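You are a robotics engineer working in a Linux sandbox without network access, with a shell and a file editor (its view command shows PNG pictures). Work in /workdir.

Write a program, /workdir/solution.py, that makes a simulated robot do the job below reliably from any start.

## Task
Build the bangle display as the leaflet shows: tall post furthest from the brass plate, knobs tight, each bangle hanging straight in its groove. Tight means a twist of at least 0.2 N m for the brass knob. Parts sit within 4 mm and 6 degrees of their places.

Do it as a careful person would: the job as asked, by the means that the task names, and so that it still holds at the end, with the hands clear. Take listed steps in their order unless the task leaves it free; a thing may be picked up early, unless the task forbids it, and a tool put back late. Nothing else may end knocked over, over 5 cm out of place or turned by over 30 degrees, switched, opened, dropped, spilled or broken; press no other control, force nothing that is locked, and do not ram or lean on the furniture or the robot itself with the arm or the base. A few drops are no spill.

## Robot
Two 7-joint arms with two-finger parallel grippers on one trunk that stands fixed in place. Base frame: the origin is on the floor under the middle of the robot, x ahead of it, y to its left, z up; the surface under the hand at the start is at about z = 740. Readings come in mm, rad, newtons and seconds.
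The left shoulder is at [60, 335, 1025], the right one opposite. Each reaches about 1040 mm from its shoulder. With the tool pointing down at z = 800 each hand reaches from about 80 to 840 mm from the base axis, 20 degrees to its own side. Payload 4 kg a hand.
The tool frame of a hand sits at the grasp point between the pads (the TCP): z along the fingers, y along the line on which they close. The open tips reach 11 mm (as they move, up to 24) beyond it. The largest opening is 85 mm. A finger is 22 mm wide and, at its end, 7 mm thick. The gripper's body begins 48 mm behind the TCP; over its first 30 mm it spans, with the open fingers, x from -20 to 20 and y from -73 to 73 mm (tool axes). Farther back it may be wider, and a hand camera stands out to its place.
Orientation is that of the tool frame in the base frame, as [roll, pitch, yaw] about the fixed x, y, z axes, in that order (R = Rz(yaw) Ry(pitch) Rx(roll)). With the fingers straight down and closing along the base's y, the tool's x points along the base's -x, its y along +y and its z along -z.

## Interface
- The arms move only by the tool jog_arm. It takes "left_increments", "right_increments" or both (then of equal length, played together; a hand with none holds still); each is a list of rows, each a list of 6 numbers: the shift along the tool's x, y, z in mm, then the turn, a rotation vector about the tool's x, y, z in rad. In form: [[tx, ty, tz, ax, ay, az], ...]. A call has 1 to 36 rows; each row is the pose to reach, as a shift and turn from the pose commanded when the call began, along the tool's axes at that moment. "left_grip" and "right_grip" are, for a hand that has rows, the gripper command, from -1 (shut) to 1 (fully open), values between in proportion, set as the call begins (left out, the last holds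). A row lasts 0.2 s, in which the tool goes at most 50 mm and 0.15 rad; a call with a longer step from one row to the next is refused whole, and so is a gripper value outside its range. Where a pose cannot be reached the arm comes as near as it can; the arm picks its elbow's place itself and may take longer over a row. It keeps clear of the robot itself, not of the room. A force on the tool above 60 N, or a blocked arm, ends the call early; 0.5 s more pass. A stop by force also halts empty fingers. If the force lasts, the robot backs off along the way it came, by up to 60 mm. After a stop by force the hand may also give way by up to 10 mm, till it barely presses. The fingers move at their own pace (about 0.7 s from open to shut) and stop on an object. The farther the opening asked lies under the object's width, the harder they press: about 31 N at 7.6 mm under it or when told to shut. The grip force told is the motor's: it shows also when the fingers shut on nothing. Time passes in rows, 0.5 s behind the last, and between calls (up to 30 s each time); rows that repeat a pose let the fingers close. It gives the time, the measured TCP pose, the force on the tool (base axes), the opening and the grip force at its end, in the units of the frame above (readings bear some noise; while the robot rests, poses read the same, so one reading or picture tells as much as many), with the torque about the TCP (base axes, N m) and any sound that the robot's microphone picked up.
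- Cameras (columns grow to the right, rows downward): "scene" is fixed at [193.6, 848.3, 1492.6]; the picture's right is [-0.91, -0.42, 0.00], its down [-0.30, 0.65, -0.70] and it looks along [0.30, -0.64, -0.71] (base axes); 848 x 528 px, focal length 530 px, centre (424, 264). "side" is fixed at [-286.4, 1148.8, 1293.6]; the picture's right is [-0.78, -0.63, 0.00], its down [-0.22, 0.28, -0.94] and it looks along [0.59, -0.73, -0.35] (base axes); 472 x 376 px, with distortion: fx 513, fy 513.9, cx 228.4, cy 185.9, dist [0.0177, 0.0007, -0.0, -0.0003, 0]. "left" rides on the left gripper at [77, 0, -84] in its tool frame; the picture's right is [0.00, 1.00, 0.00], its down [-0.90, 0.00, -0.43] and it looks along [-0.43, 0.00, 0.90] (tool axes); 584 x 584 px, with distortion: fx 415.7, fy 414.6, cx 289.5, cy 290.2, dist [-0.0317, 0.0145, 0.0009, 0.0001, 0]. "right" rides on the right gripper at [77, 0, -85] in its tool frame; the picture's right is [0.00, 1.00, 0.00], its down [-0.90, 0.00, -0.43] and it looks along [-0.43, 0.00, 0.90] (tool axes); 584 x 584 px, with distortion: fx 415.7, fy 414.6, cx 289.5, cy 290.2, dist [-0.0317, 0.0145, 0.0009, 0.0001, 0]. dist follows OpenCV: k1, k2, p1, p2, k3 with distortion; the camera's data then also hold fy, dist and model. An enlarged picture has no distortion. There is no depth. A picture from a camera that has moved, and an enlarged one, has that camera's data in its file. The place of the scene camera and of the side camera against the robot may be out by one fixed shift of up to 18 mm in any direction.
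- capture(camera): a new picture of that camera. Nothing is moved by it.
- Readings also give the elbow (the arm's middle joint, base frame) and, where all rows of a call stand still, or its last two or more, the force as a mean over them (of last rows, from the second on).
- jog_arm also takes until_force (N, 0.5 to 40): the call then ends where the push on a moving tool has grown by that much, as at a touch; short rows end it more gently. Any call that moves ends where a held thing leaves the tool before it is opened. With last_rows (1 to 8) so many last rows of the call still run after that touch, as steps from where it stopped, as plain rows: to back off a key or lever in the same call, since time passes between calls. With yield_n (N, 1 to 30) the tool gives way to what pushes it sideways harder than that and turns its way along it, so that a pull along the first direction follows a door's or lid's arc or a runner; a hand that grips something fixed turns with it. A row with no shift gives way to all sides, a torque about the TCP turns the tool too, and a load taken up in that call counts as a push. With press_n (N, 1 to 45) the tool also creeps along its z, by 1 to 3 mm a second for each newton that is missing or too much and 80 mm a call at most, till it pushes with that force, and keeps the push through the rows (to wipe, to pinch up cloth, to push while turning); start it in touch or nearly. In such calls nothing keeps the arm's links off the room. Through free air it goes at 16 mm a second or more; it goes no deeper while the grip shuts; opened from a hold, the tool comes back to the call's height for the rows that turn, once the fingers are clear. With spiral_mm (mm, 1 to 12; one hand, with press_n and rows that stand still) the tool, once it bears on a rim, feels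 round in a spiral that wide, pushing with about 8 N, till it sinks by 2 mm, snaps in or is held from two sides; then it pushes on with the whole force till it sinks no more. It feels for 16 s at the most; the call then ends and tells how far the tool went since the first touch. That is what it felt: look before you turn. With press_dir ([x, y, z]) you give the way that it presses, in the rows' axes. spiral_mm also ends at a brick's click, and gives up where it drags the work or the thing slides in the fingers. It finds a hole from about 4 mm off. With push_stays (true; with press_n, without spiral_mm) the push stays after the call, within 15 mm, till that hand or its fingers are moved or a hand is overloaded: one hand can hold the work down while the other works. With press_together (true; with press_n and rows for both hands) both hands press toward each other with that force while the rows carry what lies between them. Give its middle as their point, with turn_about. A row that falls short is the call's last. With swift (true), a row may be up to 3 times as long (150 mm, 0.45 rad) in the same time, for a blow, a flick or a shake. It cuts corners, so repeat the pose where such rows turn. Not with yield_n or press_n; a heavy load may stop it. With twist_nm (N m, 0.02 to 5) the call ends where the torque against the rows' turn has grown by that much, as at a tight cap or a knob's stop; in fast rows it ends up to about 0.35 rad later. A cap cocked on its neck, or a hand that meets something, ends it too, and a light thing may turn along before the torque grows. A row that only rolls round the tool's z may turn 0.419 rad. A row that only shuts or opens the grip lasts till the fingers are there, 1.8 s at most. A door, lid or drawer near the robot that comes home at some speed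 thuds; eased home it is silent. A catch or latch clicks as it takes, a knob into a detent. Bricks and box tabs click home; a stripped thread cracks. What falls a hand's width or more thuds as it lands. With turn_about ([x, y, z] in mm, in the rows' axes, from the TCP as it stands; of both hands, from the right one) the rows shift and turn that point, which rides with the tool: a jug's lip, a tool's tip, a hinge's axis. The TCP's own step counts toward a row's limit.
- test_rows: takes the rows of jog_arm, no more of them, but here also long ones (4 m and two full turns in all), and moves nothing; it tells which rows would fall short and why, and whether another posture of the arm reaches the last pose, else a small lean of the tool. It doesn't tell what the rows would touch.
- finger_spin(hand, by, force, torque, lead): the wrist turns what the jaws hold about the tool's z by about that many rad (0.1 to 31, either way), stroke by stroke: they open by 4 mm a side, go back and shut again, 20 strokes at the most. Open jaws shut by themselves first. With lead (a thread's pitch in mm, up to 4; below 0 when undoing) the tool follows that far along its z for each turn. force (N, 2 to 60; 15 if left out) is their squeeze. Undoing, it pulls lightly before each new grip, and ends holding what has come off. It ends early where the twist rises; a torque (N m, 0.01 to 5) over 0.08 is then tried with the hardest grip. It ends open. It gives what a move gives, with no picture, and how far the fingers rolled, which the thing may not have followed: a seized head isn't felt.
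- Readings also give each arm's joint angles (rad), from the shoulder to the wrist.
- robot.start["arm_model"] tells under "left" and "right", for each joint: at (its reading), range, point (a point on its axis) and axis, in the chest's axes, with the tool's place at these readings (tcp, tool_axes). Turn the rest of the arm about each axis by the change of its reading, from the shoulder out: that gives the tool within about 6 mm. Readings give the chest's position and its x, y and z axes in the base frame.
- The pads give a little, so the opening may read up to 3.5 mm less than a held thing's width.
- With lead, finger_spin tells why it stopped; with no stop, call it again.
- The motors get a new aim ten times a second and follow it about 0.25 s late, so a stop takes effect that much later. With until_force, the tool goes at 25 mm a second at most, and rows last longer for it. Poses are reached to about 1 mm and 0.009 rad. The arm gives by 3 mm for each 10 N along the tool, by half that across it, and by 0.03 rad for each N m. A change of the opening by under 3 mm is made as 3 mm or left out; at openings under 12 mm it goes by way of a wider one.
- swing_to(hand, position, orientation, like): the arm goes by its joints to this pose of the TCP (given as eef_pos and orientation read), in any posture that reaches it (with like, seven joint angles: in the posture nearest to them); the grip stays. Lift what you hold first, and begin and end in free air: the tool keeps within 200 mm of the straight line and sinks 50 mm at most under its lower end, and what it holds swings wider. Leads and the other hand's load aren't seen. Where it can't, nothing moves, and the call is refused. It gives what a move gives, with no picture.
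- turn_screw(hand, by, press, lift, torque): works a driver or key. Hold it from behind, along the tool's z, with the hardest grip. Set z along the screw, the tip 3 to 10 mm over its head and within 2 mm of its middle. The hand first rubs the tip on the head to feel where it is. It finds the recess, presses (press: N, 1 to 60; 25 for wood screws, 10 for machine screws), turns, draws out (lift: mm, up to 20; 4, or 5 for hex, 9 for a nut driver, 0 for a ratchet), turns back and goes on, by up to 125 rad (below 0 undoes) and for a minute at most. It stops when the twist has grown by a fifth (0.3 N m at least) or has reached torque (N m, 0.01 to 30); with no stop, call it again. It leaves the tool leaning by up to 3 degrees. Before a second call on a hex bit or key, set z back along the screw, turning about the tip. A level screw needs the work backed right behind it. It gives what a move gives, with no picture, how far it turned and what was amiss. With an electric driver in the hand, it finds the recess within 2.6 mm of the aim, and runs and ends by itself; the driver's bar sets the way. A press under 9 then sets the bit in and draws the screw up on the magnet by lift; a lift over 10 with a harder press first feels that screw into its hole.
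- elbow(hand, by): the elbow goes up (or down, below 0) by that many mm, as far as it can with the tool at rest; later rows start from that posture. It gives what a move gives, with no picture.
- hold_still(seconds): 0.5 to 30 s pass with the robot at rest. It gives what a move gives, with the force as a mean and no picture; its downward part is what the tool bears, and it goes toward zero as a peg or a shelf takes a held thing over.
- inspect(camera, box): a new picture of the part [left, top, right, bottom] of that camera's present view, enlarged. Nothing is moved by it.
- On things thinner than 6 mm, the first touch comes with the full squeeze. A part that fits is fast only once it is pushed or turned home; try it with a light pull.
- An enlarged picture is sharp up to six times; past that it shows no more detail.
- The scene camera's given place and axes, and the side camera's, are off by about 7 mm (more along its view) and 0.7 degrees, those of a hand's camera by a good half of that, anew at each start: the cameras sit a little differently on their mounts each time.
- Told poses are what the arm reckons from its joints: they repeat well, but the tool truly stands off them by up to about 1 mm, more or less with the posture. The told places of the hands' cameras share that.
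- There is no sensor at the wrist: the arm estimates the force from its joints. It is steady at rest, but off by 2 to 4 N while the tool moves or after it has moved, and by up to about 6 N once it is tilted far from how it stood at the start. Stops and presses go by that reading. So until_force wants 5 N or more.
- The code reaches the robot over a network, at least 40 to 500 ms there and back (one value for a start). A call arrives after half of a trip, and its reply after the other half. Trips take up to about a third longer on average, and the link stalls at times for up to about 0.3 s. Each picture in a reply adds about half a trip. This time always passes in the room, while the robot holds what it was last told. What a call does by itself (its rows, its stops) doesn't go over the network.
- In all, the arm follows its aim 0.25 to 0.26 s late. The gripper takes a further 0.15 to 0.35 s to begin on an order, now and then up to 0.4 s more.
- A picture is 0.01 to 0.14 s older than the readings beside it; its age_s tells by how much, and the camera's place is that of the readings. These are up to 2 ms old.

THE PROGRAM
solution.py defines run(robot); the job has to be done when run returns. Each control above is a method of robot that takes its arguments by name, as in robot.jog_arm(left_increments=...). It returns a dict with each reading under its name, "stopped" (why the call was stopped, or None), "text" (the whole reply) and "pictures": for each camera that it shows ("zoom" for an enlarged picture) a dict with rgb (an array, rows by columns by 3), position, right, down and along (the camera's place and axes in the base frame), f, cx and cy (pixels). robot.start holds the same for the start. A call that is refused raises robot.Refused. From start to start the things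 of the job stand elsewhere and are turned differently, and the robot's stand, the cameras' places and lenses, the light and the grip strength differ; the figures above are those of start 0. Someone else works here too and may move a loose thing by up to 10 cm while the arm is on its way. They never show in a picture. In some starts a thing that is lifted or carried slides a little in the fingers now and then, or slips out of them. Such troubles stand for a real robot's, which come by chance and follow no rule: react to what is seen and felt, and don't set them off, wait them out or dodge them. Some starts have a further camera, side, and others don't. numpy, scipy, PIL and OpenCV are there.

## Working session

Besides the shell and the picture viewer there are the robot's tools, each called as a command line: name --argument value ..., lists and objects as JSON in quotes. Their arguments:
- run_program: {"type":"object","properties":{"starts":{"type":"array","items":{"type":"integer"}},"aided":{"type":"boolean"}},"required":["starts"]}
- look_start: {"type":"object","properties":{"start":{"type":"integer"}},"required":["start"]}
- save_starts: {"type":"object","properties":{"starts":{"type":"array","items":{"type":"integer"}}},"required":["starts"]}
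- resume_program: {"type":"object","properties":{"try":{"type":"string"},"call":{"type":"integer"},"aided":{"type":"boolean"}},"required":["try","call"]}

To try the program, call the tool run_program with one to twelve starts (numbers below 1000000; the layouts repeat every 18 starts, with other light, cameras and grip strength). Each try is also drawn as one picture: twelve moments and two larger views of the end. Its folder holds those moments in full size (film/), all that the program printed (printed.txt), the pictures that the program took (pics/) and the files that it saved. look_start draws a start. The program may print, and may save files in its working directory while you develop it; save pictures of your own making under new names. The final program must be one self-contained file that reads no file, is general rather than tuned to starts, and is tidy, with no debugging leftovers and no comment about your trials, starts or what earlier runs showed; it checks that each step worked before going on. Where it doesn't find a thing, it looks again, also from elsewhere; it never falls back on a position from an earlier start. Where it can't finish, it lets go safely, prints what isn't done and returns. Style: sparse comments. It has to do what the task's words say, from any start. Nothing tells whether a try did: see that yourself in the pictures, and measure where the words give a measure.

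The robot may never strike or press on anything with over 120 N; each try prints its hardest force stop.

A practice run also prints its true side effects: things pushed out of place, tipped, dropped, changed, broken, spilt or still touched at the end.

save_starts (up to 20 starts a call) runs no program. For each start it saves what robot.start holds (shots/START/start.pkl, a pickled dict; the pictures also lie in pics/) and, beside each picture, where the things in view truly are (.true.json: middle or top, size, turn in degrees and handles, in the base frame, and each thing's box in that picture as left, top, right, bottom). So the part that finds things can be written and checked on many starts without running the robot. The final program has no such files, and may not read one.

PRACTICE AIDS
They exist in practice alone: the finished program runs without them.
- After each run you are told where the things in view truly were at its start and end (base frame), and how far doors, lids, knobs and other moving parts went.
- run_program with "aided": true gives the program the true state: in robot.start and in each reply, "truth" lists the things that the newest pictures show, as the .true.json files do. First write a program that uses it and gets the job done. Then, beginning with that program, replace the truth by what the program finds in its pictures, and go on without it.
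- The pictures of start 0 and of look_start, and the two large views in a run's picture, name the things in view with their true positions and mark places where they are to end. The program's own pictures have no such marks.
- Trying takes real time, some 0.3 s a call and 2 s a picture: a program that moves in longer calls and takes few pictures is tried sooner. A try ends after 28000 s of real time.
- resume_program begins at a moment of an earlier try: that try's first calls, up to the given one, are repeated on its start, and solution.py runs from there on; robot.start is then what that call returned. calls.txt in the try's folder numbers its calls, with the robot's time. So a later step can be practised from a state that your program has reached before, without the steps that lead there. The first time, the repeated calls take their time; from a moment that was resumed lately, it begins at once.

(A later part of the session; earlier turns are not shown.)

View /tmp/m1.png

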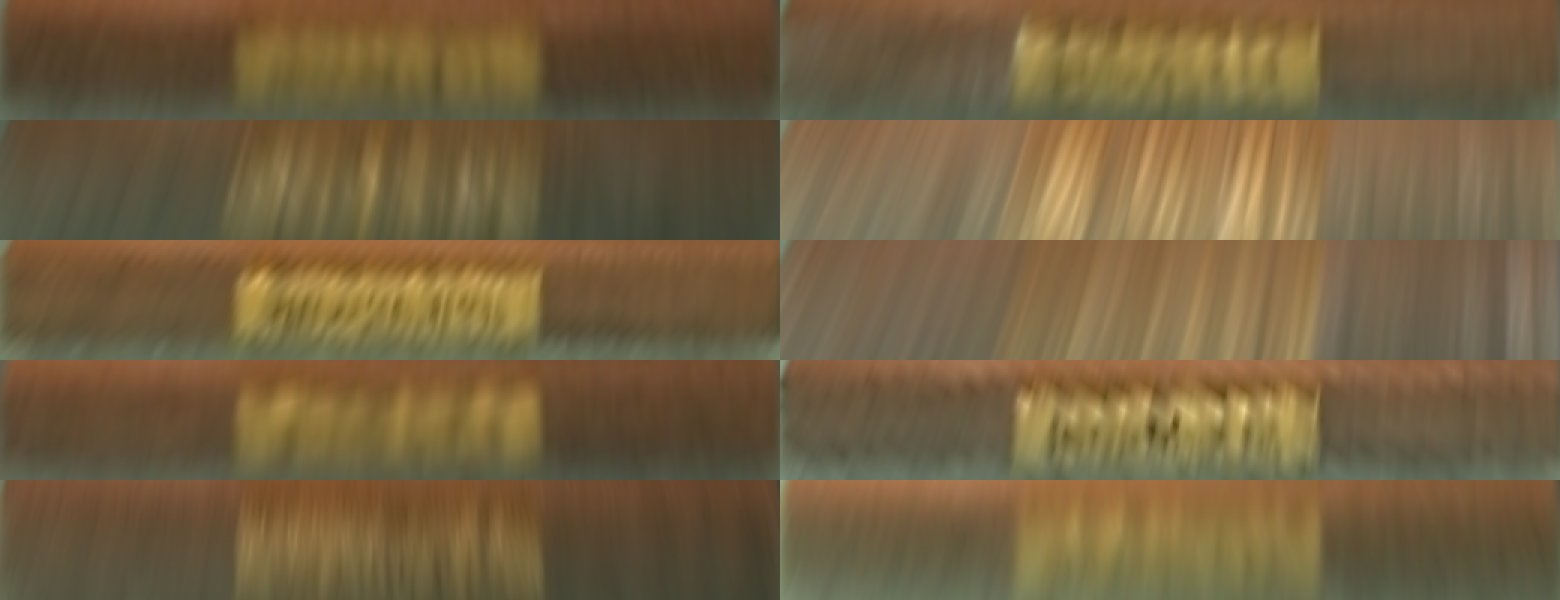

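```bash
cd /workdir && ls -la . src dev && wc -l src/*.py
```

```text
.:
total 44
drwxr-xr-x  8 agent agent 4096 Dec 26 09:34 .
drwxr-xr-x 22 root  root  4096 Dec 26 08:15 ..
drwxr-xr-x  2 agent agent 4096 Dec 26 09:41 dev
drwxr-xr-x  2 agent agent 4096 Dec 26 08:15 pics
drwxr-xr-x 19 agent agent 4096 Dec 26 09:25 runs
drwxr-xr-x 20 agent agent 4096 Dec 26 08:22 shots
-rw-r--r--  1 agent agent 6480 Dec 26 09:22 solution.py
drwxr-xr-x  2 agent agent 4096 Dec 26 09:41 src
drwxr-xr-x  3 agent agent 4096 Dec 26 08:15 start0

dev:
total 100
drwxr-xr-x 2 agent agent 4096 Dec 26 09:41 .
drwxr-xr-x 8 agent agent 4096 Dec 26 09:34 ..
-rw-r--r-- 1 agent agent 1272 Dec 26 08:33 cal0.py
-rw-r--r-- 1 agent agent  176 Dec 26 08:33 fix0.npy
-rw-r--r-- 1 agent agent 2371 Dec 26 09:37 h.py
-rw-r--r-- 1 agent agent 1487 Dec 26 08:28 kin.py
-rw-r--r-- 1 agent agent  176 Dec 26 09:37 m0.npy
-rw-r--r-- 1 agent agent 2228 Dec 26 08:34 meas.py
-rw-r--r-- 1 agent agent  615 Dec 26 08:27 mont.py
-rw-r--r-- 1 agent agent  922 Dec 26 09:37 mounts.pkl
-rw-r--r-- 1 agent agent 1038 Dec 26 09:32 pr.py
-rw-r--r-- 1 agent agent 1540 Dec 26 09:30 st1.py
-rw-r--r-- 1 agent agent 2067 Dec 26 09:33 st2.py
-rw-r--r-- 1 agent agent  805 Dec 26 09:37 t1.py
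-rw-r--r-- 1 agent agent 1297 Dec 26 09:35 t2.py
-rw-r--r-- 1 agent agent 2102 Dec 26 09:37 t3.py
-rw-r--r-- 1 agent agent 1664 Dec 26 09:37 t4.py
-rw-r--r-- 1 agent agent  628 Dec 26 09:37 t5.py
-rw-r--r-- 1 agent agent  689 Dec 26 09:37 t6.py
-rw-r--r-- 1 agent agent 2215 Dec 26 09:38 t7.py
-rw-r--r-- 1 agent agent 1196 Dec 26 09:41 t8.py
-rw-r--r-- 1 agent agent 2983 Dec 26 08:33 v0.py
-rw-r--r-- 1 agent agent 2062 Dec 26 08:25 x0.py
-rw-r--r-- 1 agent agent 2688 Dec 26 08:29 x1.py
-rw-r--r-- 1 agent agent  828 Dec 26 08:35 x2.py

src:
total 52
drwxr-xr-x 2 agent agent  4096 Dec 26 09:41 .
drwxr-xr-x 8 agent agent  4096 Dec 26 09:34 ..
-rw-r--r-- 1 agent agent  2994 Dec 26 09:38 a_base.py
-rw-r--r-- 1 agent agent 26382 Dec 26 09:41 b_see.py
-rw-r--r-- 1 agent agent  8965 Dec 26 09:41 c_arm.py
  111 src/a_base.py
  510 src/b_see.py
  192 src/c_arm.py
  813 total
```

```bash
cd /workdir && cat src/a_base.py src/c_arm.py
```

```text
"""Builds the bangle display with the left arm, guided by that hand's camera. Lengths are in mm."""
from collections import namedtuple

import cv2
import numpy as np
from scipy.linalg import eigh
from scipy.ndimage import gaussian_filter1d
from scipy.optimize import least_squares, minimize
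from scipy.spatial.transform import Rotation

TABLE_Z = 740.0
TRAY_TOP = 6.0
PLINTH = (260.0, 160.0, 30.0)
SOCKET_Y, SOCKET_WIDTH, SOCKET_DEPTH = 48.0, 20.7, 21.0
RACK_TOP, RACK_FLOOR = 30.0, 10.0
POST_WIDTH, TENON_WIDTH, TENON_LENGTH, STUD_LENGTH = 20.0, 14.0, 35.0, 11.0
HUB = (40.0, 40.0, 36.0)
BAR_END, BAR_RADIUS, GROOVE_RADIUS = 130.0, 18.0, 15.0
GROOVES = (45.0, 78.0, 111.0)
KNOB_RADIUS, KNURL, KNOB_HEIGHT = 13.0, 10.0, 21.5
RING_RADIUS, BEAD_RADIUS = 36.5, 5.0
RING_STAND = 46.0
RING_SAG = 15.5

# The leaflet: the side of the plinth (the brass plate is at -y) and the bangles from the hub outward.
Tier = namedtuple('Tier', 'name length side colours')
TIERS = (Tier('short', 110.0, -1, ('green', 'blue', 'purple')),
         Tier('tall', 200.0, 1, ('red', 'orange', 'yellow')))

X, Y, Z = np.eye(3)
DOWN = np.diag([-1.0, 1.0, -1.0])
CAMERA_AT, CAMERA_PITCH = np.array([77.0, 0.0, -84.0]), 25.45
rad = np.radians


def rot(vector):
    return cv2.Rodrigues(np.asarray(vector, float))[0]


def rotvec(matrix):
    return Rotation.from_matrix(matrix).as_rotvec()


def frame(place=(0, 0, 0), axes=np.eye(3)):
    pose = np.eye(4)
    pose[:3, :3], pose[:3, 3] = axes, place
    return pose


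def apply(pose, points):
    return np.asarray(points, float) @ pose[:3, :3].T + pose[:3, 3]


def inverse(pose):
    return frame(-pose[:3, 3] @ pose[:3, :3], pose[:3, :3].T)


def nudged(pose, step):
    """The pose after a shift and a turn (degrees) along its own axes."""
    return pose @ frame(step[:3], rot(rad(step[3:])))


def shifted(pose, by):
    return frame(pose[:3, 3] + by, pose[:3, :3])


def at_height(pose, z):
    return shifted(pose, Z * (z - pose[2, 3]))


def flat(place, yaw):
    return frame(place, rot(Z * rad(yaw)))


def heading(vector):
    return np.degrees(np.arctan2(vector[1], vector[0]))


def unit(vectors):
    return vectors / np.maximum(np.linalg.norm(vectors, axis=-1, keepdims=True), 1e-9)


def apart(a, b):
    return np.linalg.norm(a[:3, 3] - b[:3, 3])


def angle(a, b):
    return np.degrees(np.arccos(np.clip(unit(a) @ unit(b), -1, 1)))


def ramp(value, zero, one):
    return np.clip((value - zero) / (one - zero), 0, 1)


def grid(xs, ys, zs):
    return np.stack(np.meshgrid(xs, ys, zs), -1).reshape(-1, 3).astype(float)


def circle(radius, z, count=24):
    turn = np.linspace(0, 2 * np.pi, count, endpoint=False)
    return np.c_[radius * np.cos(turn), radius * np.sin(turn), np.full(count, float(z))]


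def square(width, z, y=0.0):
    return np.array([[-1, -1, 0], [1, -1, 0], [1, 1, 0], [-1, 1, 0]]) * width / 2 + (0, y, z)


def block(length, width, low, high):
    return grid((-length / 2, length / 2), (-width / 2, width / 2), (low, high))


# ---------------------------------------------------------------- the arm

class Trouble(Exception):
    """A step that did not work out."""


class Dropped(Trouble):
    """The hand has lost what it held."""


def hand_pose(place, yaw, lean=0.0):
    """Fingers down. At yaw 0 the camera is on the robot's side; a lean takes the wrist away from that side."""
    return frame(place, rot(Z * rad(yaw)) @ rot(Y * rad(lean)) @ DOWN)


def backed(tool, distance):
    return tool @ frame((0, 0, -distance))


def hand_balls(opening):
    tip = np.interp(opening, (29, 51, 85), (24, 21, 11))
    gap = opening / 2
    finger = np.vstack([balls(grid((-7, 0, 7), [gap + 4], [tip - 4]), 4), balls(grid((-5, 5), [gap + 6.5], tip - np.r_[13, 24, 35]), 7),
                        [(0, gap + 19, tip - 50, 14), (0, gap / 2 + 40, -50, 14), (0, 55, -72, 16)]])
    body = [(0, 0, -72, 25), (0, 0, -105, 40), (0, 0, -150, 45), (0, 0, -200, 46), (0, 0, -250, 46), (0, 0, -300, 50),
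            (84, 0, -104, 21), (56, 0, -112, 20), (-44, 0, -106, 22), (58, -25, -160, 27), (58, 25, -160, 27)]
    return np.vstack([finger, finger * (1, -1, 1, 1), body])


def posture(start, hand, angles):
    """The tool's pose and the joints' places at these joint angles."""
    model = start['arm_model'][hand]
    link = frame(start['chest position'], np.array(start['chest axes']).T)
    places = []
    for point, axis, home, value in zip(np.array(model['point']), np.array(model['axis']), model['at'], angles):
        places.append(apply(link, point))
        turn = rot(unit(axis) * (value - home))
        link = link @ frame(point - turn @ point, turn)
    return link @ frame(model['tcp'], np.array(model['tool_axes']).T), places


class Arm:
    """The left arm. `aim` follows the commanded pose, since the rows of a move count from it."""

    def __init__(self, robot):
        self.robot = robot
        self.state = dict(robot.start)
        self.aim = self.pose
        self.mount = np.zeros(6)
        self.holding = None
        tool, joints = posture(robot.start, 'left', np.zeros(7))
        self.shoulder = joints[1]
        self.links = np.linalg.norm(np.diff([joints[1], joints[3], joints[5], tool[:3, 3]], axis=0), axis=1)

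    @property
    def pose(self):
        return frame(self.state['left_eef_pos'], Rotation.from_euler('xyz', self.state['left_orientation']).as_matrix())

    @property
    def opening(self):
        return self.state['left_opening']

    def call(self, control, **arguments):
        try:
            reply = getattr(self.robot, control)(**arguments)
        except self.robot.Refused as refusal:
            raise Trouble(f'{control} was refused: {refusal}')
        self.state.update(reply)
        if reply.get('stopped'):
            self.aim = self.pose
        if self.holding and self.opening < self.holding - 5:
            self.holding = None
            raise Dropped('it slipped out of the fingers')
        return reply

    def elbow_for(self, tool):
        """Where the elbow is at its highest for this pose, or None if the pose is out of reach."""
        upper, fore, hand = self.links
        wrist = apply(tool, (0, 0, -hand))
        span = np.linalg.norm(wrist - self.shoulder)
        if not 270 < span < upper + fore - 10:
            return None
        out = (wrist - self.shoulder) / span
        along = (upper ** 2 - fore ** 2 + span ** 2) / (2 * span)
        elbow = self.shoulder + along * out + np.sqrt(upper ** 2 - along ** 2) * unit(Z - out[2] * out)
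        return elbow if angle(wrist - elbow, tool[:3, 2]) < 113 else None

    def split(self, tool):
        """The wrist's roll, counted from its stop, the yaw that it gives, and the lean that is left."""
        _, _, z, w = Rotation.from_matrix(tool[:3, :3] @ DOWN).as_quat()
        bearing = heading(tool[:3, 3] - self.shoulder)
        roll = (np.degrees(2 * np.arctan2(z, w)) - bearing) % 360
        return roll, bearing + roll, rotvec(rot(-Z * rad(bearing + roll)) @ tool[:3, :3] @ DOWN)

    def reaches(self, *tools):
        return all(self.elbow_for(tool) is not None and 18 < self.split(tool)[0] < 342 for tool in tools)

    def line(self, start, goal, pace, turn=0.13):
        """Poses on the straight way, eased at both ends; the wrist never rolls through its stop."""
        (_, yaw, lean), (_, last_yaw, last_lean) = self.split(start), self.split(goal)
        count = np.ceil(max(apart(start, goal) / pace, (rad(abs(last_yaw - yaw)) + np.linalg.norm(last_lean - lean)) / turn, 1))
        shares = np.arange(1, count + 1) / count if count < 3 or pace < 10 else np.r_[np.arange(0.5, count), count] / count
        return [frame(start[:3, 3] + t * (goal[:3, 3] - start[:3, 3]),
                      rot(Z * rad(yaw + t * (last_yaw - yaw))) @ rot(lean + t * (last_lean - lean)) @ DOWN) for t in shares]

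    def move(self, *goals, pace=45.0, opening=None, **options):
        """Straight moves from goal to goal; tells why they were stopped, if they were."""
        path = []
        for start, goal in zip((self.aim,) + goals, goals):
            path += self.line(start, goal, pace) + [goal] * (not options)
        if opening is not None:
            options['left_grip'] = opening / 42.5 - 1
        while path:
            rows = []
            while path and len(rows) < 36 and (not rows or np.linalg.norm(rows[-1][3:]) < 2.6):
                last = path.pop(0)
                step = inverse(self.aim) @ last
                rows.append(np.r_[step[:3, 3], rotvec(step[:3, :3])].tolist())
            self.aim = last
            stopped = self.call('jog_arm', left_increments=rows, **options).get('stopped')
            if stopped:
                return stopped
        return None

    def travel(self, *goals, **options):
        """A move through free air, which has to arrive."""
        for _ in range(2):
            stopped = self.move(*goals, **options)
            if stopped:
                self.rest()
                raise Trouble(f'the arm was stopped: {stopped}')
            off = inverse(self.aim) @ self.pose
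            if np.linalg.norm(off[:3, 3]) < 2 and np.linalg.norm(rotvec(off[:3, :3])) < 0.015:
                return
            self.aim, goals = self.pose, goals[-1:]
        if apart(self.pose, goals[-1]) > 8:
            raise Trouble('the arm fell short of its goal')

    def align(self, goal, point=(0, 0, 0), within=0.5):
        """Brings a point that rides with the tool to where this pose would have it."""
        for _ in range(4):
            error = apply(goal, point) - apply(self.pose, point)
            if np.linalg.norm(error * (1, 1, 0.4)) < within:
                return
            self.move(shifted(self.aim, error))

    def feel(self, *shifts, pace=5.0, force=7):
        """Shifts that end at a touch; tells whether there was one."""
        return bool(self.move(*(shifted(self.aim, by) for by in np.cumsum(shifts, axis=0)), pace=pace, until_force=force))

    def rest(self, rows=2, **options):
        return self.call('jog_arm', left_increments=[[0.0] * 6] * rows, **options)

    def press(self, force, **options):
        self.rest(4, press_n=force, **options)
        self.aim = self.pose

    def roll(self, by, sink=0.0, **options):
        count = int(np.ceil(abs(by) / 0.41))
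        rows = [[0, 0, sink * k / count, 0, 0, by * k / count] for k in range(1, count + 1)]
        self.aim = self.aim @ frame((0, 0, sink), rot(Z * by))
        return self.call('jog_arm', left_increments=rows, **options).get('stopped')

    def grip(self, opening):
        self.holding = None
        self.rest(1, left_grip=opening / 42.5 - 1)

    def raise_elbow(self):
        best = self.elbow_for(self.pose)
        if best is not None and best[2] - self.state['left_elbow'][2] > 40:
            self.call('elbow', hand='left', by=float(best[2] - self.state['left_elbow'][2]))

    def look(self):
        picture = self.call('capture', camera='left')['pictures']['left']
        return View(picture, self.pose, self.opening, self.mount)

    def zoom(self, view, points):
        """An enlarged picture round these points of the present view."""
        pixels = view.project(points)
        half = max(49, np.ptp(pixels, axis=0).max() / 2 + 12)
        middle = np.clip((pixels.min(0) + pixels.max(0)) / 2, half, np.array(view.mask.shape[::-1]) - half)
        box = np.r_[middle - half, middle + half].round().astype(int).tolist()
        return View(self.call('inspect', camera='left', box=box)['pictures']['zoom'], self.pose, self.opening, self.mount)

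    def park_other(self):
        """Folds the right arm up, out of the way."""
        angles = [0.0, -0.6, 0.0, 1.2, 0.0, 1.5, float(self.state['right_joint angles'][6])]
        tool, _ = posture(self.robot.start, 'right', angles)
        self.call('swing_to', hand='right', position=tool[:3, 3].tolist(), like=angles,
                  orientation=Rotation.from_matrix(tool[:3, :3]).as_euler('xyz').tolist())
```

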